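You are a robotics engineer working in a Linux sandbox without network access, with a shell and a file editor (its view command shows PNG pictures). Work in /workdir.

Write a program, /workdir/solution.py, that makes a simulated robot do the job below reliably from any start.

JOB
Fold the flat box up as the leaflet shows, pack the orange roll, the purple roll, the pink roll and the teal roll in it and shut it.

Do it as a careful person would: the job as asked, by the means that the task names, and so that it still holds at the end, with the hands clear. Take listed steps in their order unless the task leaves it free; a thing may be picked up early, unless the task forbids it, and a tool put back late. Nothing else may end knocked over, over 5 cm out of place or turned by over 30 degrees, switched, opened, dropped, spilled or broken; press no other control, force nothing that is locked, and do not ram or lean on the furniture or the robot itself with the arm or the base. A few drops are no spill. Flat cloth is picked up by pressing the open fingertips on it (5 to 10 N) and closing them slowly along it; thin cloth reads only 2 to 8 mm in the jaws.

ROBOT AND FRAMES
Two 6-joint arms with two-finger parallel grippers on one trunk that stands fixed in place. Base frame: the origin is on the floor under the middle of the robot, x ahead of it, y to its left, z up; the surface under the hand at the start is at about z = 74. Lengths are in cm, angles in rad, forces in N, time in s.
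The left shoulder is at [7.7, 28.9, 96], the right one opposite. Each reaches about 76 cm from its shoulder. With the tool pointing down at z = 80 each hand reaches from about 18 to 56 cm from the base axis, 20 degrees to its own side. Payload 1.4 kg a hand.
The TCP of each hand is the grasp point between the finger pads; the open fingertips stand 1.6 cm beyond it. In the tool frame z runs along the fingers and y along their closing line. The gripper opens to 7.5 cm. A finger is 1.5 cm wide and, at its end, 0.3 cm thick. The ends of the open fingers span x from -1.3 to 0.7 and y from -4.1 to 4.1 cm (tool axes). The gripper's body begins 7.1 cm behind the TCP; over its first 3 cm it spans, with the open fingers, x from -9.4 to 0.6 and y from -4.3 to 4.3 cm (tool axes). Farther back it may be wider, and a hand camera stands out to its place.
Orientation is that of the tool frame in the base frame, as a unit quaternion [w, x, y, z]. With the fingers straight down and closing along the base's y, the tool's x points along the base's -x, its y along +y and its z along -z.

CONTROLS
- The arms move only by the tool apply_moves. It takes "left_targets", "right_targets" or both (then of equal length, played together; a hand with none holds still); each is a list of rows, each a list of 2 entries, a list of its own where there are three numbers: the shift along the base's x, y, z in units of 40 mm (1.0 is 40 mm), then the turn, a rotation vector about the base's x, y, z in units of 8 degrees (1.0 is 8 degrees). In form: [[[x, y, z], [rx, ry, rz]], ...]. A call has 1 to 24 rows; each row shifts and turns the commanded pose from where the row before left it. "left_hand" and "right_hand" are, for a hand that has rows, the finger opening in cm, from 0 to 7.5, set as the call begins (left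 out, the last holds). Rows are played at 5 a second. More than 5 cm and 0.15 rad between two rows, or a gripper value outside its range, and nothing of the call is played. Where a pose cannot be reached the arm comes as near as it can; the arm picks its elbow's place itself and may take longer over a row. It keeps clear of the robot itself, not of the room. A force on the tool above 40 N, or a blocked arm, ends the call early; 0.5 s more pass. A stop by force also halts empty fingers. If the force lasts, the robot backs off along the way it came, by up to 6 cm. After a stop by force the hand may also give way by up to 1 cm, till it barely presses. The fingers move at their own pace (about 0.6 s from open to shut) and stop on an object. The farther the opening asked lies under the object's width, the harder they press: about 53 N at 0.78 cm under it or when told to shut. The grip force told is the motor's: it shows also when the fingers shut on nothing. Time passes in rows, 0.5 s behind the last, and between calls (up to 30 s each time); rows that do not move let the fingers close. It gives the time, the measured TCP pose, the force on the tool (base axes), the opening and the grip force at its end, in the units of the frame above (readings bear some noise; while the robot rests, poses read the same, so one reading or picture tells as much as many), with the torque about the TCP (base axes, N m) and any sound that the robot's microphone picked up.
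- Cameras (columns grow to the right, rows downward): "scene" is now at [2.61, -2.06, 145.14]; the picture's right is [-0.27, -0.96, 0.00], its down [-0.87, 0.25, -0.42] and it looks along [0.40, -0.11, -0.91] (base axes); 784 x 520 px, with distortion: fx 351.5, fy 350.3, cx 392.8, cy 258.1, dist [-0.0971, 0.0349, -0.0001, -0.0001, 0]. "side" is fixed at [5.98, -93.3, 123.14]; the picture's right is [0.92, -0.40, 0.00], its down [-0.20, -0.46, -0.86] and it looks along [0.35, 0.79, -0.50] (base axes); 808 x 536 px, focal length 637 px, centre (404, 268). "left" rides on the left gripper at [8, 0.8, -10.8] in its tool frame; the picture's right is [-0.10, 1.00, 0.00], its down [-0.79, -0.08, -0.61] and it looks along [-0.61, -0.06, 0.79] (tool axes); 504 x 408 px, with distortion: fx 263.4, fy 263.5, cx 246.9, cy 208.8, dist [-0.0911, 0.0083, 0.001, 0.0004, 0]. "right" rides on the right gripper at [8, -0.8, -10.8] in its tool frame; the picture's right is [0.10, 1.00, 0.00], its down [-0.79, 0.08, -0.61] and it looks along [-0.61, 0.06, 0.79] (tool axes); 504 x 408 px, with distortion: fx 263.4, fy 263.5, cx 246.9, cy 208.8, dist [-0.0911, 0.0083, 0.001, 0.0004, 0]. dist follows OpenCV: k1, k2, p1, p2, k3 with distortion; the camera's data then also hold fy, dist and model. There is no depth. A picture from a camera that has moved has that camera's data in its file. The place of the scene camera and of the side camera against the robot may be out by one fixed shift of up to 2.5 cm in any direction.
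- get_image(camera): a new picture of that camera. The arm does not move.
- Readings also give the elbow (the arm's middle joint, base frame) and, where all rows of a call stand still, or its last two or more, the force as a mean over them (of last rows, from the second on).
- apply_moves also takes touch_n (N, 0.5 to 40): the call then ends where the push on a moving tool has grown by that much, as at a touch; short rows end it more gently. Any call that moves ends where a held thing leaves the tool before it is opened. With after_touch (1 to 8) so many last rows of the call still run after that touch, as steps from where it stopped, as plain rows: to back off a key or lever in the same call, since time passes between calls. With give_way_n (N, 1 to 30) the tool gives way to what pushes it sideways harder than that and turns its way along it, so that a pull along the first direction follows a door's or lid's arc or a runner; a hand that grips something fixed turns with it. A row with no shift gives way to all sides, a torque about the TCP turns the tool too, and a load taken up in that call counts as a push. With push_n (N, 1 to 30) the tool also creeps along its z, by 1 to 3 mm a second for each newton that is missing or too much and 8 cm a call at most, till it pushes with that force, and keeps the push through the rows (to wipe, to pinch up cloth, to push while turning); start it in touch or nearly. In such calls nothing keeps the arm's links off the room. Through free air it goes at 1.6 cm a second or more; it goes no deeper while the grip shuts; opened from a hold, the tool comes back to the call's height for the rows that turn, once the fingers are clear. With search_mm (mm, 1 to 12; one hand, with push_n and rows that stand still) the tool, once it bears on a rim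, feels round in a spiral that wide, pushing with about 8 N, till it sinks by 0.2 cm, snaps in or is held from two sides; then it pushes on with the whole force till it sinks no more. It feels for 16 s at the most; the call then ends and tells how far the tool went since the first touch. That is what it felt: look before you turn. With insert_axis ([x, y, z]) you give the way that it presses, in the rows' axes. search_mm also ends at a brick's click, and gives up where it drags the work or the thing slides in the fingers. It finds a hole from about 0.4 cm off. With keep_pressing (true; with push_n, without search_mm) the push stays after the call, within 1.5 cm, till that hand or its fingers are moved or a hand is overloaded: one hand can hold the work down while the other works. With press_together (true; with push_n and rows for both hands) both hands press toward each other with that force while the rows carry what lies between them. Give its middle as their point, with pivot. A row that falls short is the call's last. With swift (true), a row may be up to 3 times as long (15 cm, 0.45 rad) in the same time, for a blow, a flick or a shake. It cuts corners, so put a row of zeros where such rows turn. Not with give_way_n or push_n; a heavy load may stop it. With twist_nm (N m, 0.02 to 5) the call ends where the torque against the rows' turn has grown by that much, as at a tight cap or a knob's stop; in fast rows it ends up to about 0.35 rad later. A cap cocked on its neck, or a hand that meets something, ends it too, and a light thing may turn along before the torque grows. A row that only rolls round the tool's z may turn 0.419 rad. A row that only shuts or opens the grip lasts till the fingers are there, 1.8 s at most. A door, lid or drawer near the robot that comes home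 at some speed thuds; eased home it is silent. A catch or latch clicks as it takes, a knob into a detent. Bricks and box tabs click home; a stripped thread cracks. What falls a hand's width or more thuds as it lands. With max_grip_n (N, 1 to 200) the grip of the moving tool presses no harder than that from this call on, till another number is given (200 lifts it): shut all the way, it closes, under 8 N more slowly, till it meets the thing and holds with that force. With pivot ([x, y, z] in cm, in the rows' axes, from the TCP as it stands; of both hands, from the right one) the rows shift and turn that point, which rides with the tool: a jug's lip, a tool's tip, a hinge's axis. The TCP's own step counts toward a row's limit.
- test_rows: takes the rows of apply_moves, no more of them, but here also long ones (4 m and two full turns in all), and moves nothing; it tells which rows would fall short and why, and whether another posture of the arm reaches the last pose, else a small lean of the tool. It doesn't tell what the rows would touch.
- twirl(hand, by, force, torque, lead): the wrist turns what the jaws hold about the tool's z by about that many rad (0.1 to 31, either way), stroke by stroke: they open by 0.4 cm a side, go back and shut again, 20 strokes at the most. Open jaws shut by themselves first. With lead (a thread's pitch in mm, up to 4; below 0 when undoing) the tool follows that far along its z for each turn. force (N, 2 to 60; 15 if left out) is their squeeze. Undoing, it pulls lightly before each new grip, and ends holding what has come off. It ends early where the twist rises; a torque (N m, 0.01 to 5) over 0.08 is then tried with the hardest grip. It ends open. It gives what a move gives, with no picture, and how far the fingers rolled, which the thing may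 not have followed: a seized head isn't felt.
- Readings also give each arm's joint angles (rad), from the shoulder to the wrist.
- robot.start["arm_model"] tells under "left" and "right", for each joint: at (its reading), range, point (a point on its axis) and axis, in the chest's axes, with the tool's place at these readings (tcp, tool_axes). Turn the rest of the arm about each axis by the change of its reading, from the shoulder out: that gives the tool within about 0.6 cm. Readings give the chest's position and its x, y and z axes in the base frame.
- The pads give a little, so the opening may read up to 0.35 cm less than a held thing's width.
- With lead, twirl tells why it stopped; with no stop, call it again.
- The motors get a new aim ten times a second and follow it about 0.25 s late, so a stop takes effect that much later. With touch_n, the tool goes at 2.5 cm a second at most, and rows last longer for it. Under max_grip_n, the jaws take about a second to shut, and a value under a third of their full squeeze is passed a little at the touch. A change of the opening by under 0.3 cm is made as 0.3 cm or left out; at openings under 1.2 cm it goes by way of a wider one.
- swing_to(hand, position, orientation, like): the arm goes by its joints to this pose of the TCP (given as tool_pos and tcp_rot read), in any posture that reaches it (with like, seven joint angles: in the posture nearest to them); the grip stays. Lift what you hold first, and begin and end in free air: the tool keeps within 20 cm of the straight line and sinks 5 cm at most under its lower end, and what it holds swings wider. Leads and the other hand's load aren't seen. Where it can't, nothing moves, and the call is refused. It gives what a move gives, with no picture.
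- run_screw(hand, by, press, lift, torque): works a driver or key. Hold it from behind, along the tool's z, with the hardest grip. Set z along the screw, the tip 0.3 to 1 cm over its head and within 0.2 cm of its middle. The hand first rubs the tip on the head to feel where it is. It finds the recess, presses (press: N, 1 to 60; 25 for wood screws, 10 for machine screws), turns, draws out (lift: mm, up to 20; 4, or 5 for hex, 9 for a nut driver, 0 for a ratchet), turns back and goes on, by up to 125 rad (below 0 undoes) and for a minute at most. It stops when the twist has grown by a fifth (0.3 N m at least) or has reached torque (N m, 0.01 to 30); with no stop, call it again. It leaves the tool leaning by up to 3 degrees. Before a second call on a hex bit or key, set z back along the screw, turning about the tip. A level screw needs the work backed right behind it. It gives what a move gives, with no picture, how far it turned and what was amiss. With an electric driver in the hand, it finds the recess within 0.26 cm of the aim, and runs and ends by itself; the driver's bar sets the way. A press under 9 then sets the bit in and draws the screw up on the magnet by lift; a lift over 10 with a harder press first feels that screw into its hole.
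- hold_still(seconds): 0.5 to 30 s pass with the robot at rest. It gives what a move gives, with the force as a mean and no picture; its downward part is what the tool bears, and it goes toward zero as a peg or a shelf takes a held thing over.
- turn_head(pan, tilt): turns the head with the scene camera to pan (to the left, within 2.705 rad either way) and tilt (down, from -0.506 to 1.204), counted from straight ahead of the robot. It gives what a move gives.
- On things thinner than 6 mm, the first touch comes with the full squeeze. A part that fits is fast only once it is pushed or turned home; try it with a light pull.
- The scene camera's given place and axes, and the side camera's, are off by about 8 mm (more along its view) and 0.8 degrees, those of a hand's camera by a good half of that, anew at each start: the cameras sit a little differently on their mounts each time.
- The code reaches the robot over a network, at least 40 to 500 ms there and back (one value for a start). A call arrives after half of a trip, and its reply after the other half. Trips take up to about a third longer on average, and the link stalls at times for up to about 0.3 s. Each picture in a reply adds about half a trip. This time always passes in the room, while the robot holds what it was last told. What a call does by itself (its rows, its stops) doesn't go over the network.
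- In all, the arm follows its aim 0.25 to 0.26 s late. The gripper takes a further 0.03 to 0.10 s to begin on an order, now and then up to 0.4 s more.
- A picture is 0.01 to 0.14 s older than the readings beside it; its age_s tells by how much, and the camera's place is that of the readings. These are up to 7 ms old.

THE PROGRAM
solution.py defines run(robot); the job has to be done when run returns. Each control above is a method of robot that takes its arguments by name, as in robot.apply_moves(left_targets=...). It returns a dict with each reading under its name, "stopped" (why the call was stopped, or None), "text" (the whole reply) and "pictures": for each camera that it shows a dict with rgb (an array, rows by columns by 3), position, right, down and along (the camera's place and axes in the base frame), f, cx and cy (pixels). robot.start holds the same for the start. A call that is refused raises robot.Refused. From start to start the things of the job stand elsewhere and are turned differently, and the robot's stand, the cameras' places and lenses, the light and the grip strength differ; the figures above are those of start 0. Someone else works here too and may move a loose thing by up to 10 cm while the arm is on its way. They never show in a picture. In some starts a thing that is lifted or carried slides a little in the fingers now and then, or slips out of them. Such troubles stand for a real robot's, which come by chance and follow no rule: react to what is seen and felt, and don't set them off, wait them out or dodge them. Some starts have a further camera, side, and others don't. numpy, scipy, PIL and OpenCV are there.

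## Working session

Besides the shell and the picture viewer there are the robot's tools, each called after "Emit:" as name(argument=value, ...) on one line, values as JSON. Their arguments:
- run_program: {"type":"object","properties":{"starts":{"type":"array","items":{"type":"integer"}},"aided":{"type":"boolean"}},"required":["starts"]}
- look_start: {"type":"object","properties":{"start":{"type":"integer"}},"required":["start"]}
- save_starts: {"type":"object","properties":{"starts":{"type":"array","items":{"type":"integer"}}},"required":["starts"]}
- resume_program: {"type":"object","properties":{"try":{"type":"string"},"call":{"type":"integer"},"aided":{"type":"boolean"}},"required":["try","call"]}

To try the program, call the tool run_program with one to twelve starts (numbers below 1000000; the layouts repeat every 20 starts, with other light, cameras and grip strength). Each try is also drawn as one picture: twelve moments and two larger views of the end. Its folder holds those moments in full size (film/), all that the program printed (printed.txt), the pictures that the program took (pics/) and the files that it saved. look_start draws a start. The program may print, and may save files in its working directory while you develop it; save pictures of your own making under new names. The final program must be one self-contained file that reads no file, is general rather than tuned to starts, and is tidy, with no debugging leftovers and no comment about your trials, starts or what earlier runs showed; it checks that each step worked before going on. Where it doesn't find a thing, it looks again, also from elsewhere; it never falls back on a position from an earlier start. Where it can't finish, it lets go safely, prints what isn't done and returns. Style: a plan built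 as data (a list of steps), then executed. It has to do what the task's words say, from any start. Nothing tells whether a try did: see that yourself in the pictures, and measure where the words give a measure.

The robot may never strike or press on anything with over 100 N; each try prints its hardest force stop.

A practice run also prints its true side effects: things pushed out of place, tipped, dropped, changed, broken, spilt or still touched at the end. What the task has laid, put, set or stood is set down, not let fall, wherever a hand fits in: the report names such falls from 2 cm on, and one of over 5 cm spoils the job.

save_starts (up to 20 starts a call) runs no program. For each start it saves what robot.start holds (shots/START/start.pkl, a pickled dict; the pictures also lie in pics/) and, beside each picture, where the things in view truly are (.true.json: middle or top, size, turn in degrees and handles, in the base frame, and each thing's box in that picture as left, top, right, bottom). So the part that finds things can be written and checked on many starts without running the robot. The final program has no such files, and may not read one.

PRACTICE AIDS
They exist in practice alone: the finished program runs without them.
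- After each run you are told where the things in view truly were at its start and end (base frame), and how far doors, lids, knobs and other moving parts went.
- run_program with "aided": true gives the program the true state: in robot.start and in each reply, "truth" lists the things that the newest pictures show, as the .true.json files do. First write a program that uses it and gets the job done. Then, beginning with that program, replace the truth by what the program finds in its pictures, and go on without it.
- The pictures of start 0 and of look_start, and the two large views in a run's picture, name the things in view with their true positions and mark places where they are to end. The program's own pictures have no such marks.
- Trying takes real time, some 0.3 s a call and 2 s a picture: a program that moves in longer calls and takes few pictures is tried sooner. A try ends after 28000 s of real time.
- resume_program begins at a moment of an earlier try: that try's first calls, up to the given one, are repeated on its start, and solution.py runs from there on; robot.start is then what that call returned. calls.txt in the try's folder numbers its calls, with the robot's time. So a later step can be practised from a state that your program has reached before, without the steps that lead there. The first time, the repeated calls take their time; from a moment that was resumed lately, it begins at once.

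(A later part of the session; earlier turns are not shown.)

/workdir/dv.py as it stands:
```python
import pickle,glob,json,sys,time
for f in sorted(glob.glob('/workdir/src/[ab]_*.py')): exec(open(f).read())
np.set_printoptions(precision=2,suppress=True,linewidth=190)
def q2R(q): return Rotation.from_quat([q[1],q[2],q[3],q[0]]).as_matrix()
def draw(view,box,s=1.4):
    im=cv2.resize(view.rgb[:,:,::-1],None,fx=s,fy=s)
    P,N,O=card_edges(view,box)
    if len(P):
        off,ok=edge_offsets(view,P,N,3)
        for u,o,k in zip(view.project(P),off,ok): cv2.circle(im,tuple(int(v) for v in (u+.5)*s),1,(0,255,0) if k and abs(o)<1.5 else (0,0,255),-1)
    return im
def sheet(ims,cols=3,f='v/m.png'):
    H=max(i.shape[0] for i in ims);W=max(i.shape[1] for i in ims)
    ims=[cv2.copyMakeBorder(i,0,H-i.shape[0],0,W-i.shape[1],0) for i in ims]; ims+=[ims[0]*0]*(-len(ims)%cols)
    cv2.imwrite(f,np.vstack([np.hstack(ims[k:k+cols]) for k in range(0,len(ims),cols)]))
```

```bash
cd /workdir && cat src/b_vision.py src/d_fold.py src/e_roll.py
```

```text
# ---------------------------------------------------------------- pictures

def sample(image, pixels):
    """The image's values at pixels, which have two leading axes."""
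    pixels = np.asarray(pixels, np.float32)
    return cv2.remap(image, pixels[..., 0], pixels[..., 1], cv2.INTER_LINEAR, borderMode=cv2.BORDER_REPLICATE)


class View:
    """A picture with its camera. Balls stand for the arms in it."""

    def __init__(self, picture):
        self.rgb = np.asarray(picture["rgb"])
        self.eye = np.array(picture["position"], float)
        self.R = Rotation.from_matrix(np.array([picture[k] for k in ("right", "down", "along")]).T).as_matrix()
        self.focal = vec(picture["f"], picture.get("fy", picture["f"]))
        self.centre = vec(picture["cx"], picture["cy"])
        self.lens = np.array(picture.get("dist", [0] * 5), float)
        self.size = np.array(self.rgb.shape[1::-1])
        self.balls = np.zeros((0, 3)), np.zeros(0)
        smooth = cv2.GaussianBlur(self.rgb.astype(np.float32), (0, 0), .7)
        self.brown, self.light = smooth[..., 0] - smooth[..., 2], smooth.mean(-1)

    def shift(self, change):
        self.eye = self.eye + change[:3]
        self.R = cv2.Rodrigues(np.array(change[3:6]))[0] @ self.R

    def project(self, points):
        q = (points - self.eye) @ self.R
        u = q[..., :2] / np.maximum(q[..., 2:], 1e-3)
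        u = u * np.minimum(1, 1.7 / (np.linalg.norm(u, axis=-1, keepdims=True) + 1e-9))
        r = (u * u).sum(-1, keepdims=True)
        k1, k2, p1, p2, k3 = self.lens
        tilt = vec(p2, p1)
        return (u * (1 + r * (k1 + r * (k2 + r * k3)) + 2 * (u @ tilt)[..., None]) + r * tilt) * self.focal + self.centre

    def on_plane(self, pixels, z):
        K = np.array([[self.focal[0], 0, self.centre[0]], [0, self.focal[1], self.centre[1]], [0, 0, 1]])
        u = cv2.undistortPointsIter(np.array(pixels, float).reshape(-1, 1, 2), K, self.lens, None, None, (3, 30, 1e-7))
        rays = np.c_[u[:, 0], np.ones(len(u))] @ self.R.T
        return self.eye + rays * ((z - self.eye[2]) / rays[:, 2:])

    def sees(self, points, border=5):
        """Whether points are in the picture and not behind an arm."""
        pixels = self.project(points)
        rays, centres = unit(points - self.eye), self.balls[0] - self.eye
        along = rays @ centres.T
        hidden = ((centres ** 2).sum(1) - along ** 2 < self.balls[1] ** 2) & (along > 0)
        hidden &= along - self.balls[1] < np.linalg.norm(points - self.eye, axis=1)[:, None]
        return (pixels > border).all(1) & (pixels < self.size - border - 1).all(1) & ~hidden.any(1)


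# The outline of a finger as its camera sees it: x, distance beyond the pad, z (tool axes).
FINGER_BACK = np.array([(.55, .07, 1.56), (.55, .28, 1.56), (.55, .75, -1.1), (.55, 2.34, -4.9)])
FINGER_PAD = np.array([(.3, .07, 1.8), (-.7, .07, 1.73), (-1.4, .07, 1.07), (-4.2, .07, -3.07)])


def mount_shift(view, pose, opening):
    """How far a hand camera sits off its told place (tool axes), found from the fingers' outline."""
    points, tangents = [], []
    for side in (-1, 1):
        for line, way in ((FINGER_BACK, 1), (FINGER_PAD, -1)):
            line = (line + [0, opening / 2, 0]) * [1, side, 1]
            for a, b in zip(line, line[1:]):
                count = int(np.clip(np.linalg.norm(b - a) * 6, 2, 14))
                points += [a + (b - a) * (i + .5) / count for i in range(count)]
                tangents += [unit(b - a) * way * side] * count
    p, R = pose
    points, tangents = np.array(points) @ R.T + p, np.array(tangents) @ R.T
    normals = unit(view.project(points + .05 * tangents) - view.project(points))[:, ::-1] * [1, -1]
    light = np.log(view.light + 40)
    best = np.zeros(3)
    for step, count, width in ((.17, 10, 3), (.05, 4, 1.5), (.02, 3, 1.2)):
        shifts = best + np.stack(np.meshgrid(*[np.arange(-count, count + 1) * step] * 3), -1).reshape(-1, 3)
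        pixels = view.project(points - (shifts @ R.T)[:, None])
        rise = sample(light, pixels + normals * width) - sample(light, pixels - normals * width)
        best = shifts[np.clip(rise, -.2, .4).mean(1).argmax()]
    steps = np.arange(-3, 3.1, .25)
    for _ in range(2):
        pixels = view.project(points - R @ best)
        rise = np.maximum(np.diff(sample(view.light, pixels[:, None] + normals[:, None] * steps[:, None])), 1e-3) ** 2
        offsets = (rise * (steps[1:] - .125)).sum(1) / rise.sum(1)
        J = ((view.project(points - R @ best - .01 * R.T[:, None]) - pixels) * normals).sum(-1).T / .01
        weight = 1 / (1 + (offsets / .7) ** 2)
        best = best + np.linalg.solve((J.T * weight) @ J, (J.T * weight) @ offsets)
    return best


def card_edges(view, box, names=NAMES):
    """Points where the card's brown should end in the picture, the pixel ways out of it, and their panels."""
    pick = np.isin(EDGE_OWNERS, [NAMES.index(n) for n in names])
    owners = EDGE_OWNERS[pick]
    points = np.einsum("nij,nj->ni", box.turns[owners], EDGE_POINTS[pick]) + box.shifts[owners]
    tangents = np.einsum("nij,nj->ni", box.turns[owners], EDGE_TANGENTS[pick])
    seen = view.sees(points)
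    points, tangents, owners = points[seen], tangents[seen], owners[seen]
    depth = np.linalg.norm(points - view.eye, axis=1)
    across = unit(np.cross(tangents, points - view.eye)) * (depth / view.focal[0])[:, None]
    kinds, depths = box.cast(view.eye, unit(np.concatenate([points + k * across for k in (-1.6, -.3, .3, 1.6)]) - view.eye))
    face, depths = (kinds == 2).reshape(4, -1), depths.reshape(4, -1)
    good = (face[0] == face[1]) & (face[2] == face[3]) & (face[1] != face[2]) & (depths[1:3].min(0) > depth - .5)
    across *= np.where(face[0], 1, -1)[:, None]
    along = unit(view.project(points + .05 * tangents) - view.project(points))
    normals = along[:, ::-1] * [1, -1]
    normals *= np.sign(((view.project(points + across) - view.project(points)) * normals).sum(1))[:, None]
    return points[good], normals[good], owners[good]


def brown_drop(view, pixels, normals, width=1.5):
    """How sharply the brown ends at pixels; about 0.3 at a clear edge."""
    inside, outside = pixels - normals * width, pixels + normals * width
    return (sample(view.brown, inside) - sample(view.brown, outside)) / (sample(view.light, inside) + 15)


def edge_offsets(view, points, normals, reach):
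    """How many pixels from each point the brown really ends, and whether it does."""
    steps = np.arange(-reach, reach + .1, .5)
    pixels = view.project(points)[:, None] + normals[:, None] * steps[:, None]
    drop = brown_drop(view, pixels, normals[:, None])
    best = (np.minimum(drop, .25) + .2 * drop - .08 * (steps / reach) ** 2).argmax(1)
    weight = np.exp(-.5 * ((steps - steps[best, None]) / 1.2) ** 2) * np.maximum(drop, 1e-3) ** 3
    return (weight * steps).sum(1) / weight.sum(1), drop[np.arange(len(best)), best] > .07


def edge_score(view, box, names, slack=1.5):
    """Evidence for these panels' being as the box has them: edges found count for it, missing ones against."""
    points, normals, _ = card_edges(view, box, names)
    if not len(points):
        return 0.0
    pixels = view.project(points)[:, None] + normals[:, None] * vec(-slack, 0, slack)[:, None]
    drop = (brown_drop(view, pixels, normals[:, None]) * [.8, 1, .8]).max(1)
    return float((np.clip(drop, 0, .2) / .2 - .3).sum())


class Fit:
    """A camera's pose against the box, and some creases, fitted to the card's edges.

    prior is the covariance of the camera's shift and turn; creases gives each free crease's spread.
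    """

    def __init__(self, view, box, prior, creases, reaches, start=np.zeros(6), names=NAMES):
        self.view = view = copy.copy(view)
        view.shift(start)
        known = np.diag(np.r_[np.zeros(6), [1 / spread ** 2 for spread in creases.values()]])
        known[:6, :6] = np.linalg.inv(prior)
        total, information, self.agree, self.count = np.r_[start, np.zeros(len(creases))], known, 0, 0
        for reach in reaches:
            points, normals, owners = card_edges(view, box, names)
            if len(points) < 8:
                break
            offsets, found = edge_offsets(view, points, normals, reach)
            motions = [-axis + 0 * points for axis in np.eye(3)] + [-np.cross(axis, points - view.eye) for axis in np.eye(3)]
            for name in creases:
                middle, axis = box.crease(name)
                moved = np.isin(owners, [NAMES.index(n) for n in family(name)])
                motions.append(np.cross(axis, points - middle) * moved[:, None] * np.radians(1))
            J = ((view.project(points + 1e-4 * np.array(motions)) - view.project(points)) * normals).sum(-1).T / 1e-4
            change = np.zeros(len(total))
            for scale in np.geomspace(reach, max(.7, reach / 6), 6):
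                weight = found / (1 + ((offsets - J @ change) / scale) ** 2) ** 2 / (2.5 * scale) ** 2
                information = (J.T * weight) @ J + known
                change = np.linalg.solve(information, (J.T * weight) @ offsets - known @ total)
            total += change
            view.shift(change)
            box = box.folded({n: box.angles[n] + d for n, d in zip(creases, change[6:])})
            self.agree, self.count = int((found & (np.abs(offsets - J @ change) < 1.5)).sum()), len(points)
        self.box, self.change, spread = box, total[:6], np.linalg.inv(information)
        self.spread, self.spreads = spread[:6, :6], dict(zip(creases, np.sqrt(np.diag(spread)[6:])))
        self.score = edge_score(view, box, NAMES, 1) - self.change @ known[:6, :6] @ self.change

    @property
    def good(self):
        return self.agree >= max(30, .5 * self.count)


def best_fit(view, box, prior, loose, ranges):
    """The best of several fits. loose gives the spread of creases that are about known, ranges the span of the rest."""
    pixels = view.focal[0] * np.sqrt(np.trace(prior[:3, :3]) / np.sum((view.eye - box.origin) ** 2) + np.trace(prior[3:, 3:]))
    reaches = [r for r in (40, 30, 20, 14, 9) if r < 2 * pixels] + [6, 4, 3]
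    unsure = {n for name in ranges for n in family(name)}
    starts = [np.zeros(6)]
    if pixels > 12:
        starts += list(np.random.default_rng(0).multivariate_normal(np.zeros(6), prior, 5 if pixels < 35 else 14))
    sure = [n for n in NAMES if n not in unsure]
    fits = [Fit(view, box, prior, loose, reaches, start, names) for start in starts for names in ([sure, NAMES] if ranges else [sure])]
    best = max(fits, key=lambda fit: fit.score)
    free = {**loose, **{name: 8.0 for name in ranges}}
    for name in list(ranges) * min(2, len(ranges)):
        seed, angles = best, np.arange(ranges[name][0], ranges[name][1] + 1, 2.0)
        scores = np.array([edge_score(seed.view, seed.box.folded({name: a}), family(name)) for a in angles])
        peaks = [i for i in np.argsort(-scores) if scores[i] >= scores[max(0, i - 3):i + 4].max()]
        fits = [Fit(view, seed.box.folded({name: angles[i]}), prior, free, (6, 4, 3), seed.change) for i in peaks[:4]]
        best = max(fits, key=lambda fit: fit.score)
    return best


# ---------------------------------------------------------------- placing a hand

def tool(line, roll=0, lean=0, flip=1):
    """Fingers down and closing along the level way line. roll lifts the finger on that side,
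    lean swings the fingers to the left of line, and flip = -1 puts the camera on the other side."""
    y = line * flip
    return turn(np.cross(line, UP), roll) @ turn(line, lean) @ np.c_[np.cross(UP, y), y, -UP]


def placed(point, R, tip=(0, 0, TIP)):
    """The pose that brings a point of the tool to a point in the room."""
    return point - R @ np.asarray(tip, float), R


def lifted(pose, by):
    return pose[0] + UP * by, pose[1]


def merit(robot, arm, poses, opening=WIDE, **options):
    """How well the arm takes all these poses: negative if one is out of reach or not clear."""
    q = arm.joints(np.array([p for p, _ in poses]), np.array([R for _, R in poses]))
    margin = arm.margin(q).min()
    if margin < 0 or np.abs(np.diff(q[:, 5])).max(initial=0) > 2.5:
        return margin - 9
    return min(margin * 10 - .4, robot.clearance(arm, q, opening, **{'touching': NAMES, **options}).min())


def choose(options, rate, what):
    """The option with the highest rating, which has to be positive."""
    options = list(options)
    ratings = [rate(option) for option in options]
    if max(ratings) <= 0:
        raise Failed(f"no way to {what}")
    return options[int(np.argmax(ratings))]


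# ---------------------------------------------------------------- folding a panel off the table

SLIDES = 62              # the slant between a panel and a pad from which its edge slides
CREASE_YIELD = 1.25      # N cm for each cm of crease
CREASE_LENGTH = {name: 3.5 if "ear" in name else 15 if "wing" in name else 14.4 if name == "flap" else 16 for name in NAMES}
WIDTH = {"far side": 3.92, "near side": 3.92, "front wall": 3.89, "wall top": .68, "inner wall": 3.71,
         "back wall": 3.92, "lid": 16.27, "flap": 3.1, "far wing": 3.1, "near wing": 3.1}


def springs_back_to(angle):
    return np.maximum(.6 * (angle - 13), 0)


def crease_torque(name, angle, rest):
    return CREASE_YIELD * CREASE_LENGTH[name] * np.clip((angle - rest) / (15 + rest / 1.5), -1, 1)


def heading(degrees):
    return vec(cos(degrees), sin(degrees))


def cross(a, b):
    return a[0] * b[1] - a[1] * b[0]


class Section:
    """A hand in a cut across a chain of panels. Points are (out, up) from the first crease, which lies on the table."""

    def __init__(self, robot, arm, chain, along, lean, flip):
        self.robot, self.arm, self.chain = robot, arm, chain
        self.along, self.lean, self.flip = along, lean, flip
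        self.widths = np.array([WIDTH[name] for name in chain])
        self.rim = (.6, .45) if chain == ["front wall"] else (0, -HALF)
        self.aim()

    def aim(self):
        middle, self.axis = self.robot.box.crease(self.chain[0])
        self.axis = unit(self.axis * [1, 1, 0])
        self.middle, self.out = middle + self.axis * self.along, np.cross(UP, self.axis)
        self.rests = np.array([self.robot.box.angles[name] for name in self.chain])

    def point(self, out, up):
        return self.middle + self.out * out + UP * up

    def pose(self, point, roll, side=0, back=0):
        """The hand with its fingertips' line through point, which lies side cm outward of the jaws' middle."""
        R = tool(self.out, roll, self.lean, self.flip)
        corner = .55 * np.sign(self.lean * self.flip)
        return placed(self.point(*(point + back * heading(roll + 90))), R, (corner, self.flip * side, TIP))

    def load(self, pose, point, force, twist=0):
        """A force (out, up) at a point, and a torque that folds."""
        return wrench(self.out * force[0] + UP * force[1], self.point(*point) - pose[0]) + np.r_[0, 0, 0, self.axis * twist]

    def bent(self, total):
        """The creases' angles where they share alike in raising the last panel to this angle."""
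        return self.rests + (total - self.rests.sum()) / len(self.chain)

    def corners(self, angles):
        slopes = np.cumsum(angles)
        return np.cumsum(np.c_[np.r_[0, self.widths * cos(slopes)], np.r_[0, self.widths * sin(slopes)]], 0)

    def edge(self, angles):
        """The outer rim of the last panel's edge."""
        return self.corners(angles)[-1] + self.rim[0] * heading(sum(angles)) + self.rim[1] * heading(sum(angles) + 90)

    def grip(self, total, inset, depth, steepest=90):
        """The roll, the opening and the thumb's place that hold the panel at an angle; None if there are none.

        The thumb stands inset from the crease. The edge sticks depth up the other pad until the panel slants
        enough to let it slide.
        """
        roll, way, deep = 0, heading(total), .38 * self.widths.sum()

        def roll_for(depth):
            roll = np.degrees(np.arctan2(*edge[::-1]) - np.arcsin(min(1, depth / np.linalg.norm(edge))))
            return roll if total - roll < 90 else np.degrees(np.arctan2(*(edge - depth * way)[::-1]))

        for _ in range(2):
            thumb = vec(-inset, HALF + .28 * sin(np.clip(roll, 0, steepest)))
            edge = self.edge(self.bent(total)) - thumb
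            roll = roll_for(np.interp(total - roll_for(depth), (SLIDES, SLIDES + 25), (depth, deep)))
        locked, roll = roll > steepest > total - SLIDES, min(roll, steepest)
        opening = edge @ heading(roll) if total - roll < 90 else cross(edge, way) / sin(total - roll)
        return None if locked or opening < 1.3 or edge @ heading(roll) < .45 else (roll, opening, thumb)

    def room(self, poses, opening, press=5, also=()):
        """For each pose how well the arm takes it; negative if it does not."""
        q = self.arm.joints(np.array([p for p, _ in poses]), np.array([R for _, R in poses]))
        touching = [PANELS[self.chain[0]][0]] + family(self.chain[0]) + list(also)
        return np.minimum(self.arm.margin(q) * 10 - .5, self.robot.clearance(self.arm, q, opening, None, touching, False, press) - .3)


def sections(robot, chain, alongs=(0, -1.5, 1.5, -3, 3), leans=(0, -10, 10, -20, 20, -30, 30)):
    return [Section(robot, arm, chain, along, lean, flip)
            for arm in robot.arms.values() for along in alongs for lean in leans for flip in (1, -1)]


def fold(robot, chain, most):
    """Fold a panel some way toward the angle most: a thumb presses behind its crease while the other finger
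    carries its edge up and then, if the edge comes free to slide, pushes its face over."""
    press, inward = 24, 2
    model = sections(robot, chain, (0,), (0,))[0]
    rest, width = model.rests.sum(), model.widths.sum()
    depth = np.clip(model.edge(model.rests)[1], 0, .38 * width)
    inset = next(d for d in np.arange(width + .9, 0, -.05) if model.grip(rest, d, depth)[1] < 6.6)
    first, opening, thumb = model.grip(rest, inset, depth)
    first -= 1.5
    rolls = np.r_[first, np.arange(38, first, -5.)[::-1]]

    def pose(cut, roll, opening, thumb, back=0):
        return cut.pose(thumb, roll, -opening / 2, back)

    def rate(cut):
        poses = [pose(cut, first, opening, thumb, 7)] + [pose(cut, roll, opening, thumb) for roll in rolls]
        rooms = np.minimum.accumulate(cut.room(poses, WIDE, press))[1:]
        cut.steepest, room = rolls[rooms > 0].max(initial=0), rooms[rolls >= 25][0]
        return room if room < 0 else min(room, 1.5) + cut.steepest / 12 - abs(cut.lean) / 45 - abs(cut.along) / 20

    cut = choose(sections(robot, chain), rate, f"fold the {chain[-1]}")
    arm = cut.arm
    note("fold", chain, arm.name, cut.along, cut.lean, cut.flip, cut.steepest, f"rest {rest:.0f} inset {inset:.1f} depth {depth:.1f}")
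    robot.make_way(arm, [pose(cut, first, opening, thumb, 7), pose(cut, cut.steepest, opening, thumb)])
    robot.travel(arm, pose(cut, first, opening, thumb, 7), WIDE)
    robot.look(arm.name)
    cut.aim()
    robot.move(arm, pose(cut, first, opening + .3, thumb, 1.2), step=1, wait=1)
    robot.settle(arm, .25)
    cut.middle += UP * robot.land(arm, pose(cut, first, opening + .3, thumb))
    down = pose(cut, first, opening, thumb)
    robot.move(arm, down, load=cut.load(down, thumb, (0, -2)), grip=opening - .1, squeeze=20, wait=3)
    for share in (.5, 1):
        robot.move(arm, load=cut.load(down, thumb, (0, -press * share)), wait=3)
    reached = total = rest
    while True:
        roll, opening, thumb = cut.grip(total, inset, depth, cut.steepest)
        slant, goal = total - roll, pose(cut, first if total == rest else roll, opening, thumb)
        stuck, sliding = slant < (30 if depth > .6 else 36), slant > 75
        lift = crease_torque(chain[0], 90, 0) / width
        push = lift * np.interp(slant, (10, 30), (2, 1.5))
        squeeze = max(2, push - min(13, press * sin(roll) + inward * cos(roll)) / 2) + 5 * (slant > 90)
        twist = (not sliding and total > rest) * opening * np.clip((lift + 1 - push * sin(slant)) / cos(slant), -3, 7)
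        robot.move(arm, goal, swing=3.1, load=cut.load(goal, thumb, (-inward, -press), twist), wait=1 + 2 * (total == rest),
                   grip=opening - np.interp(slant, (55, 85), (1.3, 0)), squeeze=squeeze)
        wider = arm.opening - opening
        trace(f"total {total:.0f} roll {roll:.0f} opening {opening:.2f} wider {wider:.2f} inset {inset:.2f}")
        if wider < -.9 if stuck else wider > .6:
            break
        if stuck or total == rest:
            inset += max(wider, -.5) / cos(roll)
        reached = total
        ahead = [t for t in np.minimum(total + vec(10, 7, 4), most) if t > total + 1 and cut.grip(t, inset, depth, cut.steepest)]
        if not ahead or inset < .2:
            break
        total = ahead[0]
    rests = np.maximum(cut.rests, springs_back_to(cut.bent(reached)))
    roll = np.clip(roll, 12, 25)
    back = pose(cut, roll, WIDE, thumb)
    robot.move(arm, back, swing=7, load=cut.load(back, thumb, (0, -.7 * press)), grip=WIDE, wait=2)
    robot.move(arm, load=cut.load(back, thumb, (0, -1)), wait=3)
    robot.move(arm, lifted(back, 5), step=1.2)
    robot.box = robot.box.folded(dict(zip(chain, rests)))
```

```bash
cd /workdir && cat src/f_twist.py src/g_front.py devbot.py common.py e26.py mk.sh l.sh f.sh mock.py
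```

```text
# ---------------------------------------------------------------- folding a raised panel, with the other hand holding the box

def joints_of(arm, poses):
    return arm.joints(np.array([p for p, _ in poses]), np.array([R for _, R in poses]))


def pinched(box, name, point, way, flip, back=0):
    """The hand with its fingertips round a point of a panel, pointing along way (both as on the flat blank)."""
    R = box.turns[NAMES.index(name)] @ np.c_[np.cross(UP * flip, way), UP * flip, way]
    return placed(box.on(name, point), R, (0, 0, TIP + back))


def brace_pose(robot, arm, spots, partner, press=5):
    """A pose that presses the shut fingers on one of these spots, clear of the partner's joints; None if there is none."""
    if robot.bracing is arm and robot.clearance(arm, arm.goal, 0, touching=NAMES, other=partner) > 0:
        return arm.pose(arm.goal)
    slants = [(roll, lean) for roll in (0, 15, -15, 30, -30, 45, -45) for lean in (0, 20, -20, -40)]
    options = [(placed(robot.box.at((*spot, 2 * HALF)), tool(turn(UP, heading) @ X, *slant)), np.hypot(*slant))
               for spot in spots for heading in range(0, 360, 30) for slant in slants]
    q = np.array([joints_of(arm, [lifted(pose, by) for pose, _ in options]) for by in (0, 5)])
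    ratings = np.minimum(arm.margin(q).min(0) * 10 - .6, 2)
    flat = [name for name, R in zip(NAMES, robot.box.turns) if R[2, 2] > cos(15)]
    for i in np.flatnonzero(ratings > 0):
        ratings[i] = min(ratings[i], robot.clearance(arm, q[:, i], 0, None, flat, partner, press).min())
    ratings += (ratings > 0) * (1 - np.array([slant for _, slant in options]) / 50)
    return options[ratings.argmax()][0] if ratings.max() > 0 else None


def brace(robot, arm, pose, press=5):
    """Hold the box down with one hand."""
    if pose is None:
        raise Failed("no way to hold the box")
    if robot.bracing is arm and np.allclose(pose[0], arm.pose(arm.goal)[0]):
        return
    let_go(robot)
    note("brace", arm.name, ((pose[0] + TIP * pose[1][:, 2] - robot.box.origin) @ robot.box.R).round(1), (pose[1][:, 2] @ robot.box.R).round(1))
    robot.make_way(arm, [pose, lifted(pose, 6)])
    robot.travel(arm, lifted(pose, 5), 0)
    pose = lifted(pose, robot.land(arm, pose))
    for more in (0, 3, 6, 9):
        robot.move(arm, pose, load=wrench(-UP * (press + more), TIP * pose[1][:, 2]), wait=3)
        if arm.felt[2] > .75 * press:
            break
    robot.bracing = arm


def let_go(robot):
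    arm, robot.bracing = robot.bracing, None
    if arm:
        robot.move(arm, wait=2)
        robot.move(arm, lifted(arm.pose(arm.goal), 5), step=1.2)


def twist(robot, name, grips, held, most, spots):
    """Pinch a panel at one of the grips (point, way, flip, cost) and turn it over its crease.

    held gives the angles at which the creases that carry the panel are kept meanwhile.
    """
    rest = robot.box.angles[name]
    angles = np.arange(most, rest - 1, -7.5)[::-1]
    boxes = [robot.box.folded({**held, name: angle}) for angle in angles]

    def astride(box, grip, R, back):
        return placed(box.on(name, grip[0]), R, (0, 0, TIP + back))

    def span(arm, grip):
        poses = [pinched(box, name, *grip[:3]) for box in boxes]
        q = joints_of(arm, poses + [astride(robot.box, grip, R, 6) for _, R in poses[:5]])
        room = np.minimum(arm.margin(q) * 10 - .6, robot.clearance(arm, q, 3, None, [name, *held], False) - .5)
        for first in np.flatnonzero(np.minimum(room[:5], room[len(poses):]) > 0)[:1]:
            end = first + np.argmax(np.r_[room[first:len(poses)], -1] < 0)
            if angles[end - 1] > 13 + rest / .6 + 15:
                rating = angles[end - 1] - 2 * first - 5 * grip[3] - 8 * (robot.bracing is arm)
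                yield rating, arm, grip, angles[first:end], poses[first:end]

    options = [option for arm in robot.arms.values() for grip in grips for option in span(arm, grip)]
    for _, arm, grip, angles, poses in sorted(options, key=lambda option: -option[0])[:8]:
        above = astride(robot.box, grip, poses[0][1], 6)
        hold = brace_pose(robot, robot.other(arm), spots, joints_of(arm, [above, lifted(poses[-1], 5)] + poses[::4]))
        if hold is not None:
            break
    else:
        raise Failed(f"no way to turn the {name}")
    note("twist", name, arm.name, *grip, angles[[0, -1]])
    brace(robot, robot.other(arm), hold)
    robot.travel(arm, above, 5.5)
    robot.look(arm.name)
    box = robot.box
    poses = [pinched(box.folded({**held, name: angle}), name, *grip[:3]) for angle in angles]
    robot.move(arm, astride(box, grip, poses[0][1], 3), step=1, wait=1)
    robot.settle(arm, .3)
    robot.move(arm, astride(box, grip, poses[0][1], 0), step=.7, wait=1)
    robot.move(arm, poses[0], step=.5, grip=0, squeeze=200, wait=4)
    axis = box.folded(held).crease(name)[1]
    done = 1
    while done < len(poses) and arm.felt[3:] @ -axis < crease_torque(name, 90, 0) + 20:
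        stop = min(done + (5 if angles[done] < 80 else 1), len(poses))
        robot.move(arm, *poses[done:stop], swing=8, load=np.r_[0, 0, 0, axis * crease_torque(name, angles[stop - 1], rest)], wait=1)
        done = stop
    robot.box = box.folded({name: max(rest, springs_back_to(angles[done - 1]))})
    back = [pose for pose, angle in zip(poses[:done], angles) if angle >= robot.box.angles[name]][::-1]
    robot.move(arm, *back, astride(robot.box, grip, back[-1][1], 0), swing=8, wait=1)
    robot.move(arm, grip=3, wait=3)
    robot.move(arm, astride(robot.box, grip, back[-1][1], 3.5), step=1.2)


def fold_ear(robot, name):
    side, end = np.sign(PANELS[name][1])
    grips = []
    for slant in (0, -15, 15, -25):
        way = vec(-side * cos(slant), end * sin(slant), 0)
        for flip in (1, -1):
            roomy = np.cross(UP * flip, way)[1] * end < 0
            if slant <= 15 * roomy:
                grips.append((vec(side * (10.2 if roomy else 10.5), end * (10.7 if roomy else 11.4), 0), way, flip, abs(slant) / 10 if roomy else 3.5 + slant / 15))
    twist(robot, name, grips, {PANELS[name][0]: 90}, 150, [(-6 * side, 15.5), (0, 15.5), (-6 * side, 11), (-5 * side, -5), (-5 * side, -18)])


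FRONT = ["front wall", "wall top", "inner wall"]

# ======== dev harness
import pickle,glob,sys,traceback
np.set_printoptions(precision=2,suppress=True,linewidth=200)
TRUE={'left side':'far side','right side':'near side','left front ear':'far front ear','right front ear':'near front ear','left back ear':'far back ear','right back ear':'near back ear','left lid wing':'far wing','right lid wing':'near wing','lid flap':'flap'}
class Api:
    def __init__(s,r): s.r=r; s.start=r.start; s.T={}; s.n=0; s.t=r.start['time_s']; s.see(r.start); s.ex=None; s.keys=set()
    def see(s,o):
        s.fresh=set()
        for t in o.get('truth') or []:
            n=t['name'].replace('flat box ',''); n=TRUE.get(n,n); s.T[n]=t; s.fresh.add(n)
    def __getattr__(s,name):
        def f(**k):
            s.k=k; o=getattr(s.r,name)(**k); s.n+=1; s.see(o); s.t=o.get('time_s',s.t); s.o=o
            if o.get('stopped'): print('STOP',s.n,o['stopped'][:110])
            ex=[l for l in o['text'].split('\n') if l.split(':')[0] not in o and l.strip()] if name=='apply_moves' else s.ex
            if ex and ex!=s.ex: print('TEXT',s.n,[l[:200] for l in ex[:3]])
            s.ex=ex
            for key in o:
                if key not in s.start and key not in('stopped','text','truth') and 'stop' not in key and 'mean' not in key and 'allow' not in key and (key not in s.keys or 'reach' in key): s.keys.add(key); print('KEY',s.n,key,str(o[key])[:200])
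            if o.get('sound'): print('SOUND',s.n,o['sound'])
            return o
        return f
HIST={}
def save(r,tag=''):
    st=dict(arms={h:{k:v for k,v in a.__dict__.items()} for h,a in r.arms.items()},box=r.box and (r.box.place,r.box.angles),rest={k:v for k,v in r.__dict__.items() if k not in('api','arms','box','seen','bracing')},bracing=r.bracing and r.bracing.name,n=r.api.n,T=r.api.T)
    HIST[r.api.t]=pickle.dumps(st); pickle.dump(HIST,open('state.pkl','wb'))
    if tag: print(f'== {tag}: call {r.api.n}')
def boot(robot):
    if robot.start['time_s']==0: r=Robot(Api(robot))
    else:
        r=Robot.__new__(Robot); r.api=Api(robot); r.arms={h:Arm.__new__(Arm) for h in HANDS}
        H=pickle.load(open(glob.glob(f'/workdir/runs/{RESUME}*/state.pkl')[0],'rb')); HIST.update({t:v for t,v in H.items() if t<=robot.start['time_s']+.7})
        st=pickle.loads(HIST[max(HIST)]); assert abs(max(HIST)-robot.start['time_s'])<1.5,(max(HIST),robot.start['time_s'])
        for h,a in st['arms'].items(): r.arms[h].__dict__.update({'unsure':False,**a})
        r.box=st['box'] and Box(*st['box']); r.__dict__.update(st['rest']); r.bracing=r.arms.get(st.get('bracing')); r.api.n=st['n']; r.api.T={**st['T'],**r.api.T}
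    globals()["CUR"]=r; return r
def truebox(r):
    T=r.api.T; b=T['flat box']
    return Box([*b['centre'][:2],(b['yaw']+360)%360-180],{n:T[n]['now'] if n in T else 0. for n in NAMES[1:]})
def say(r,tag,arm=None,parts=(),extra=''):
    T=r.api.T; out=f'{r.api.n} {tag}:'
    if arm:
        p,R=arm.now; g=arm.pose(arm.goal)
        out+=f' dp{((p-g[0])@r.box.R).round(1)} dr{(np.degrees(rotation_vector(R@g[1].T))@r.box.R).round(0)} F{(arm.felt[:3]@r.box.R).round(0)} o{arm.opening:.2f} g{arm.squeeze:.0f}'
    out+=' | '+' '.join(f"{n}={T[n]['now']:.0f}{'' if n in r.api.fresh else '*'}/{r.box.angles[n]:.0f}" for n in parts if n in T)
    if 'flat box' in T: b=truebox(r); out+=f" B{b.place[:2]}{b.place[2]:.0f}/{r.box.place.round(1)}"
    print(out,extra)
_bf=best_fit
def best_fit(view,box,prior,loose,ranges):
    if not globals().get('MOCK') and 'flat box' in CUR.api.T:
        d={k:v for k,v in view.__dict__.items() if k not in('brown','light')}
        pickle.dump((d,box.place,box.angles,prior,loose,ranges,truebox(CUR).angles,CUR.api.fresh),open(f'look_{CUR.api.n:03d}.pkl','wb'))
    return _bf(view,box,prior,loose,ranges)
SHORT={'far side':'fs','near side':'ns','far front ear':'ffe','near front ear':'nfe','far back ear':'fbe','near back ear':'nbe','front wall':'fw','wall top':'wt','inner wall':'iw','back wall':'bw','lid':'lid','far wing':'fwg','near wing':'nwg','flap':'flap'}
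_take=Robot.take; LAST={}
def V(v,d=1): return ','.join(f'{x:.{d}f}'.replace('-0.0','0.0') if d else str(int(round(x))) for x in v)
def take(r,reply):
    _take(r,reply); api=r.api; fr=[f for f in traceback.extract_stack()[:-1] if f.name not in('play','move','<module>')][-1]
    out=f'{api.n} {fr.name}:{fr.lineno}'; B=r.box.R if r.box else np.eye(3)
    for h,a in r.arms.items():
        if h+'_targets' in api.k or api.k.get('hand')==h:
            p,R=a.now; g=a.pose(a.goal)
            out+=f' {h[0].upper()}{len(api.k.get(h+"_targets",[]))} e{V((p+TIP*R[:,2]-g[0]-TIP*g[1][:,2])@B)} r{V(np.degrees(rotation_vector(R@g[1].T))@B,0)} F{V(a.felt[:3]@B,0)} T{V(a.felt[3:]@B,0)} o{a.opening:.1f}g{a.squeeze:.0f}'
    ch=[n for n in SHORT if n in api.T and abs(api.T[n]['now']-LAST.get(n,0))>.9]; LAST.update({n:api.T[n]['now'] for n in ch})
    out+=' | '+' '.join(f'{SHORT[n]}{LAST[n]:.0f}' for n in ch)
    if 'flat box' in api.T:
        b=truebox(r).place
        if np.abs((b-LAST.get('b',0))*[1,1,.3]).max()>.25: out+=' B'+V(b); LAST['b']=b
    open('log.txt','a').write(out+'\n'); return reply
Robot.take=take
def note(*a): print(*a); print('#',*a,file=open('log.txt','a'))
def snap(r,fit,name=None):
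    view,box=fit.view,fit.box
    s=1.3; im=cv2.resize(view.rgb[:,:,::-1],None,fx=s,fy=s); P,N,O=card_edges(view,box)
    if len(P):
        off,ok=edge_offsets(view,P,N,3)
        for u,o,k in zip(view.project(P),off,ok): cv2.circle(im,tuple(int(v) for v in (u+.5)*s),1,(0,255,0) if k and abs(o)<1.5 else (0,0,255),-1)
    cv2.imwrite(f'fit_{r.api.n:03d}{name or ""}.png',im)
def trace(*a): print('#',*a,file=open('log.txt','a'))
def probe(r,arm):
    "hand pose against the box, seen by its own camera"
    if globals().get('MOCK'): return
    view=r.view(arm.name); box=r.box.folded(truebox(r).angles)
    fit=_bf(view,box,np.diag(vec(.8,.8,.5,.04,.04,.04)**2),{},{}); snap(r,fit)
    p,R=arm.now; Q=fit.view.R@view.R.T; p=fit.view.eye+Q@(p-view.eye); R=Q@R
    tips=[(p+R@vec(0,s*arm.opening/2,TIP)-box.origin)@box.R for s in (1,-1)]
    trace('probe tips',V(tips[0],2),V(tips[1],2),'z',V(R[:,2]@box.R,2),'shift',V(fit.change[:3]@box.R),V(np.degrees(fit.change[3:])@box.R),f'{fit.agree}/{fit.count}')
def calibrate(r,arm,spots):
    for (x,y,z),head,roll,lean in spots:
        opts=[placed(r.box.at((x+dx,y+dy,z)),tool(turn(UP,head+dh)@Y,roll,lean+dl)) for dx in (0,-4,4) for dy in (0,5) for dh in (0,-25,25) for dl in (0,-15,-30,-45,15)]
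        ok=[o for o in opts if merit(r,arm,[o])>1]
        r.travel(arm,ok[0],WIDE); f=r.look(arm.name,slid=0); snap(r,f)
        note('cal',arm.name,f'{np.degrees(arm.offset).round(1)} {f.change[:3]} {np.degrees(f.change[3:]).round(1)} {f.agree}/{f.count}')
def drag(r,arm,goal):
    a=r.box; b=Box(goal,a.angles); R=tool(Y)
    def P(box,h,z): return placed(box.at((0,0,z)),turn(UP,box.place[2]+h)@R)
    h=choose((0,30,-30,60,-60,90,-90),lambda h:merit(r,arm,[P(a,h,4),P(a,h,.3),P(b,h,.3)]),'drag')
    r.travel(arm,P(a,h,3),WIDE); r.move(arm,P(a,h,.3),step=.5,load=wrench(-UP*5),wait=2)
    way=unit(b.origin-a.origin)
    r.move(arm,P(b,h,.3),step=.5,swing=2,load=wrench(-UP*5+way*2),wait=2)
    r.move(arm,load=wrench(-UP*2),wait=2); r.move(arm,P(b,h,9),step=1); r.box=b; r.look(arm.name,slid=1.5)
def sync(r,tag=''):
    "take the truth for the box"
    if globals().get('MOCK'): save(r,tag); return
    r.api.hold_still(seconds=.5) if 0 else None
    t=truebox(r); d=t.place-r.box.place
    note(tag,' '.join(f'{SHORT[n]}{t.angles[n]:.0f}/{r.box.angles[n]:.0f}' for n in SHORT if t.angles[n]>1 or r.box.angles[n]>1),'slid',d.round(1))
    r.box=t if np.hypot(*d[:2])>3.5 else r.box.folded(t.angles); save(r,tag)
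def begin(robot):
    r=boot(robot); R=r.arms['right']; L=r.arms['left']
    if not r.box:
        r.box=truebox(r); r.doubt[:3,:3]=np.diag(vec(1,1,2)**2)
        r.leaflet=vec(r.api.T['label roll tray']['centre'][0]+17,0,74),vec(-.866,0,.5)
        r.low_things=[(vec(*t['centre']),3.5,76.8) for n,t in r.api.T.items() if n.endswith(' roll')]
        r.park(R)
        calibrate(r,L,[((0,6,14),-50,0,-15),((0,8,9),0,-20,0),((0,8,9),-110,15,-20)]); r.park(L)
        calibrate(r,R,[((2,0,16),0,0,0),((0,-4,8),90,15,0),((-2,-8,8),-60,-20,0),((0,-18,9),0,15,-20)])
        drag(r,R,(36,-16,-10)); save(r,'dragged')
    return r,R,L
RESUME="053"
def run(robot):
    r,R,L=begin(robot)
    for c,m in (('far side',160),('flap',168)):
        try: fold(r,[c],m)
        except Stopped: R.accept(); r.move(R,grip=WIDE,wait=2); r.move(R,lifted(R.now,6))
        sync(r,'fold')
#!/bin/bash
cd /workdir; cat src/[a-y]_*.py devbot.py common.py $1 > solution.py; python3 -m py_compile solution.py
#!/bin/bash
# print the newest run's call log: l.sh [from call] [to call] [run]
d=$(ls -d runs/${3:-*}* | tail -1); awk -v a=${1:-0} -v b=${2:-99999} '$1=="#"{if(n>=a-1&&n<=b)print;next}{n=$1} n>=a&&n<=b' $d/log.txt | cut -c1-${W:-190}
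#!/bin/bash
# fold steps only
./l.sh $1 $2 $3 | grep -v "land:\|settle:\|travel:" | sed 's/^\([0-9]*\) fold:[0-9]* [RL][0-9]*/\1/; s/ T[-0-9,]* / /' | awk '/^# total/{printf " %s/%s w%s d%s\n",$3,$5,$9,$11;next}/^#/{printf "\n%s\n",$0;next}{printf "\n%s",$0}' | grep " w-\?[0-9]\|^#" | cut -c1-120
"""Dry run without physics: renders the box that the program believes in. usage: mock.py start | mock.py run call"""
import sys,pickle,json,glob,os,copy,numpy as np,cv2
from scipy.spatial.transform import Rotation as Rt
G={'__name__':'sol'}; exec(compile(open('/workdir/solution.py').read(),'solution.py','exec'),G)
def frames():
    import types
    f=sys._getframe()
    while f: yield types.SimpleNamespace(name=f.f_code.co_name,f_locals=f.f_locals); f=f.f_back
class Mock:
    Refused=Exception
    def __init__(s,i):
        s.start=st=pickle.load(open(f'/workdir/shots/{i}/start.pkl','rb')); T={}
        for f in glob.glob(f'/workdir/shots/{i}/pics/*.true.json'):
            for t in json.load(open(f))['things']: T[t['name']]=t
        st['truth']=list(T.values()); s.o={k:copy.deepcopy(v) for k,v in st.items() if k not in('pictures','truth','arm_model')}; s.o['text']=''
        s.P={h:(np.array(st[h+'_tool_pos']),Rt.from_quat(np.roll(st[h+'_tcp_rot'],-1)).as_matrix()) for h in('left','right')}
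    def reply(s):
        r=G.get('CUR')
        for h,a in r.arms.items():
            p,R=a.pose(a.aim); s.P[h]=p,R; s.o[h+'_tool_pos']=list(p); s.o[h+'_tcp_rot']=list(np.roll(Rt.from_matrix(R).as_quat(),1)); s.o[h+'_force']=[0,0,8 if any(f.name=='land' and f.f_locals.get('height',1)<.1 for f in frames()) else 0]; s.o[h+'_torque']=[0,0,0]
        s.o['time_s']+=1; s.o['stopped']=None; return dict(s.o)
    def apply_moves(s,**k):
        for h in s.P:
            if h+'_hand' in k: assert h+'_targets' in k; s.o[h+'_opening']=next((f.f_locals['opening'] for f in frames() if f.name=='fold' and 'stuck' in f.f_locals and 'back' not in f.f_locals),k[h+'_hand'])
            assert len(k.get(h+'_targets',[]))<=24 and np.isfinite(np.array(k.get(h+'_targets',[0]))).all()
        if os.environ.get('OFF'):
            for h,a in G['CUR'].arms.items():
                if h+'_targets' in k:
                    p,R=a.pose(a.aim); o=a.told[0]-p; l=getattr(s,h,o*0); setattr(s,h,o)
                    if np.linalg.norm(o)>3: print(G['CUR'].api.n+1,len(k[h+'_targets']),o.round(1),'%.1f d%.1f rot%.0f'%(np.linalg.norm(o),np.linalg.norm(o-l),np.degrees(np.linalg.norm(G['rotation_vector'](a.told[1]@R.T)))))
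        return s.reply()
    def swing_to(s,**k): return s.reply()
    def hold_still(s,**k): return s.reply()
    def get_image(s,camera):
        r=G['CUR']; pic=dict(s.start['pictures'][camera])
        if camera in s.P:
            a=r.arms[camera]; p,R=a.pose(a.aim); C=R@a.camera[1]; pic.update(position=p+R@a.camera[0],right=C[:,0],down=C[:,1],along=C[:,2])
            if len(a.mounts)<5: a.mounts=[np.zeros(3)]*5
        v=G['View'](pic); W,H=v.size
        if camera in s.P: p,R=a.pose(a.aim+a.offset); v.eye,v.R=p+R@(a.camera[0]+np.median(a.mounts,0)),R@a.camera[1]
        im=np.full((H*2,W*2,3),120,'u1'); b=r.box; Q=[]
        for n,pn in G['PANELS'].items():
            o=np.array(pn[3]); o=np.concatenate([np.linspace(x,y,8)[:-1] for x,y in zip(o,np.roll(o,-1,0))]); F=[b.on(n,np.c_[o,o[:,0]*0+z]) for z in(.15,-.15)]
            F.sort(key=lambda f:-np.linalg.norm(f.mean(0)-v.eye)); Q.append((n!='base',abs(b.angles.get(n,0))>5,-np.linalg.norm(F[0].mean(0)-v.eye),F))
        px=lambda P:np.int32(v.project(P)*2+1)
        for q in sorted(Q,key=lambda q:q[:3]):
            cv2.fillPoly(im,[px(q[3][0])],(50,45,40) if q[1] else (170,135,95)); cv2.fillPoly(im,[px(q[3][1])],(170,135,95))
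            if not q[0]:
                for sl in G['SLOTS']: cv2.fillPoly(im,[px(b.on('base',np.c_[sl,[.15]*4]))],(60,60,60))
        pic['rgb']=cv2.resize(im,(int(W),int(H)),interpolation=cv2.INTER_AREA); return dict(pictures={camera:pic},text='',time_s=s.o['time_s'])
os.makedirs('/tmp/mock',exist_ok=True); os.chdir('/tmp/mock'); G['MOCK']=True
m=Mock(int(sys.argv[1]))
if len(sys.argv)>2:
    H=pickle.load(open(glob.glob(f'/workdir/runs/{G["RESUME"]}*/state.pkl')[0],'rb')); t=[t for t,v in H.items() if pickle.loads(v)['n']==int(sys.argv[2])][0]
    m.start['time_s']=m.o['time_s']=t; m.start['truth']=[]
G['run'](m)
```

View /workdir/start0/pics/000_scene.png

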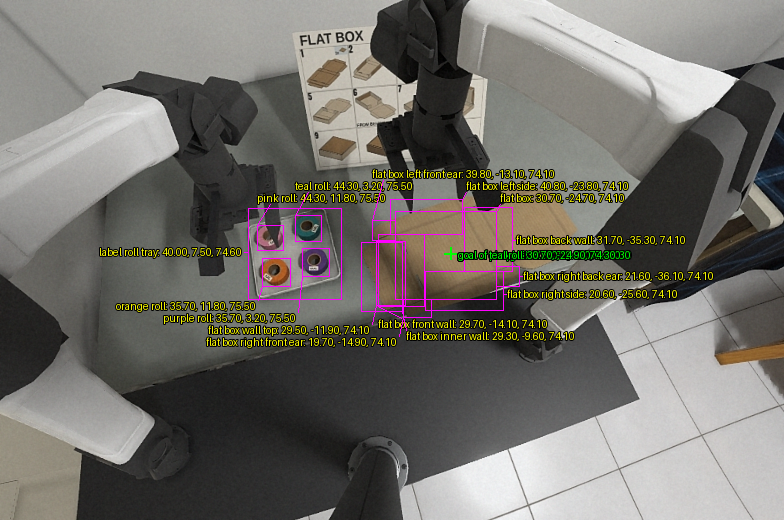

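```bash
cd /workdir && ./f.sh 156 230 057; cat lk.py; cat p.sh; cat mont.py
```

```text
171 e0.2,0.4,0.6 r1,-2,0 F3,2,24 o6.2g6 |  44/8 w-0.34 d3.37
172 e0.0,0.4,0.5 r1,-1,0 F3,2,24 o5.4g1 | fs61 54/14 w-0.54 d3.03
173 e-0.3,0.3,0.4 r1,0,0 F3,1,25 o4.4g0 | fs82 64/19 w-1.29 d3.03
174 e-0.2,0.3,0.4 r1,0,0 F4,1,24 o4.0g0 | fs91 74/23 w-1.28 d3.03
175 e0.0,0.3,0.4 r1,-1,0 F6,0,24 o3.6g0 | fs100 84/28 w-1.29 d3.03
176 e0.1,0.3,0.4 r2,0,0 F5,1,22 o3.4g0 | fs105 94/32 w-0.99 d3.03
177 e0.1,0.1,0.2 r1,0,0 F6,-1,22 o3.0g0 | fs113 104/37 w-0.88 d3.03
178 e0.3,0.1,0.4 r1,-1,0 F4,0,27 o2.8g0 | fs117 114/38 w-0.48 d3.03
179 e0.7,0.3,0.7 r0,-2,0 F5,1,29 o2.6g0 | fs120 124/38 w-0.05 d3.03
180 e0.6,0.1,0.7 r0,-2,0 F5,-1,28 o2.2g0 | fs127 134/38 w0.05 d3.03
181 e0.6,0.1,0.6 r1,-2,0 F3,0,26 o1.6g5 | fs138 ffe-5 fbe-5 144/38 w-0.13 d3.03
183 e0.7,-0.1,0.5 r-1,-2,0 F2,-2,25 o1.4g9 | fs138 ffe-4 fbe-4 154/38 w0.04 d3.03
# fold fs78/85 flap44/44 slid [-1.2 -0.8 -0.6]
# fold ['flap'] right 0 0 -1 38.0 rest 44 inset 4.0 depth 1.2
205 e-0.2,0.2,0.2 r2,0,1 F1,0,23 o5.2g1 | flap67 44/6 w-1.29 d4.00
206 e-0.2,0.7,0.1 r4,0,0 F2,-3,26 o4.6g0 | flap84 54/11 w-1.19 d3.50
207 e-0.2,0.8,0.0 r4,0,0 F2,-2,25 o4.2g0 | flap94 64/15 w-1.29 d3.50
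208 e-0.2,0.7,0.0 r4,0,0 F2,-1,28 o3.8g0 | flap103 74/18 w-1.26 d3.50
209 e-0.5,0.4,-0.1 r3,1,0 F1,-3,30 o3.8g0 | flap106 84/21 w-0.91 d3.50
210 e-0.5,0.3,-0.1 r3,1,1 F1,-3,31 o3.5g0 | flap117 94/24 w-0.80 d3.50
211 e-0.5,0.2,0.0 r2,1,1 F0,-2,31 o3.4g0 |  104/27 w-0.37 d3.50
212 e-0.2,-0.1,0.4 r1,0,1 F0,-2,31 o3.3g0 | flap120 114/28 w0.02 d3.50
213 e-0.4,-0.1,0.3 r1,1,1 F-2,-2,32 o3.0g0 | flap130 124/29 w0.07 d3.50
214 e-0.2,-0.1,0.4 r1,1,1 F-1,-1,30 o2.6g0 | flap140 134/28 w0.04 d3.50
215 e-0.1,-0.1,0.4 r1,0,1 F1,0,26 o2.2g0 | flap150 144/25 w-0.00 d3.50
216 e0.0,-0.1,0.3 r0,0,1 F2,0,26 o1.8g0 | flap161 154/21 w-0.12 d3.50
217 e-0.3,-0.1,0.3 r1,0,1 F-1,-1,25 o1.8g0 | flap166 164/14 w0.10 d3.50
218 e-0.5,0.1,0.2 r1,1,1 F-2,1,23 o1.5g0 | flap172 168/11 w-0.16 d3.50
# fold fs78/78 flap94/93 slid [-0.7 -0.8 -0.9]
# show a saved look with the believed box drawn: lk.py run call [call...]
from dv import *
ims=[]
for n in sys.argv[2:]:
    d,place,angles,prior,loose,ranges,true,fresh=pickle.load(open(glob.glob(f'runs/{sys.argv[1]}*/look_{int(n):03d}.pkl')[0],'rb'))
    v=View.__new__(View); v.__dict__.update(d); sm=cv2.GaussianBlur(v.rgb.astype(np.float32),(0,0),.7); v.brown,v.light=sm[...,0]-sm[...,2],sm.mean(-1)
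    box=Box(place,angles); f=best_fit(v,box,prior,loose,ranges)
    print(n,f.agree,f.count,f.change[:3],np.degrees(f.change[3:]),{k:(round(f.box.angles[k]),round(true[k])) for k in list(loose)+list(ranges) if abs(f.box.angles[k]-true[k])>2.5})
    ims+=[draw(f.view,f.box,1.2)]
sheet(ims,min(2,len(ims)))
#!/bin/bash
# print the newest run's output compactly
d=$(ls -d runs/${2:-*}* | tail -1); sed -E 's/ B\[[^]]*\][-0-9]*\/\[[^]]*\]//; s/: \| /: /' $d/printed.txt | cut -c1-${W:-170} | sed -n "${1:-1,\$}p"
import cv2,numpy as np,glob,sys
# usage: mont.py glob [cols] [crop x0,y0,x1,y1|-] [scale] [idx list]
fs=sorted(glob.glob(sys.argv[1])); cols=int(sys.argv[2]) if len(sys.argv)>2 else 4
if len(sys.argv)>5: fs=eval('fs'+sys.argv[5]) if sys.argv[5][0]=='[' else [fs[int(i)] for i in sys.argv[5].split(',')]
ims=[]
for f in fs:
    im=cv2.imread(f)
    if len(sys.argv)>3 and sys.argv[3]!='-':
        x0,y0,x1,y1=map(int,sys.argv[3].split(','));im=im[y0:y1,x0:x1]
    s=float(sys.argv[4]) if len(sys.argv)>4 else 1
    im=cv2.resize(im,None,fx=s,fy=s,interpolation=cv2.INTER_CUBIC if s>=1 else cv2.INTER_AREA)
    cv2.putText(im,f.split('/')[-1][:-4],(3,14),0,.5,(0,255,255),1);ims.append(im)
H=max(i.shape[0] for i in ims);W=max(i.shape[1] for i in ims)
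ims=[cv2.copyMakeBorder(i,0,H-i.shape[0],0,W-i.shape[1],0) for i in ims]
ims+=[ims[0]*0]*(-len(ims)%cols)
cv2.imwrite('v/m.png',np.vstack([np.hstack(ims[k:k+cols]) for k in range(0,len(ims),cols)]))
```

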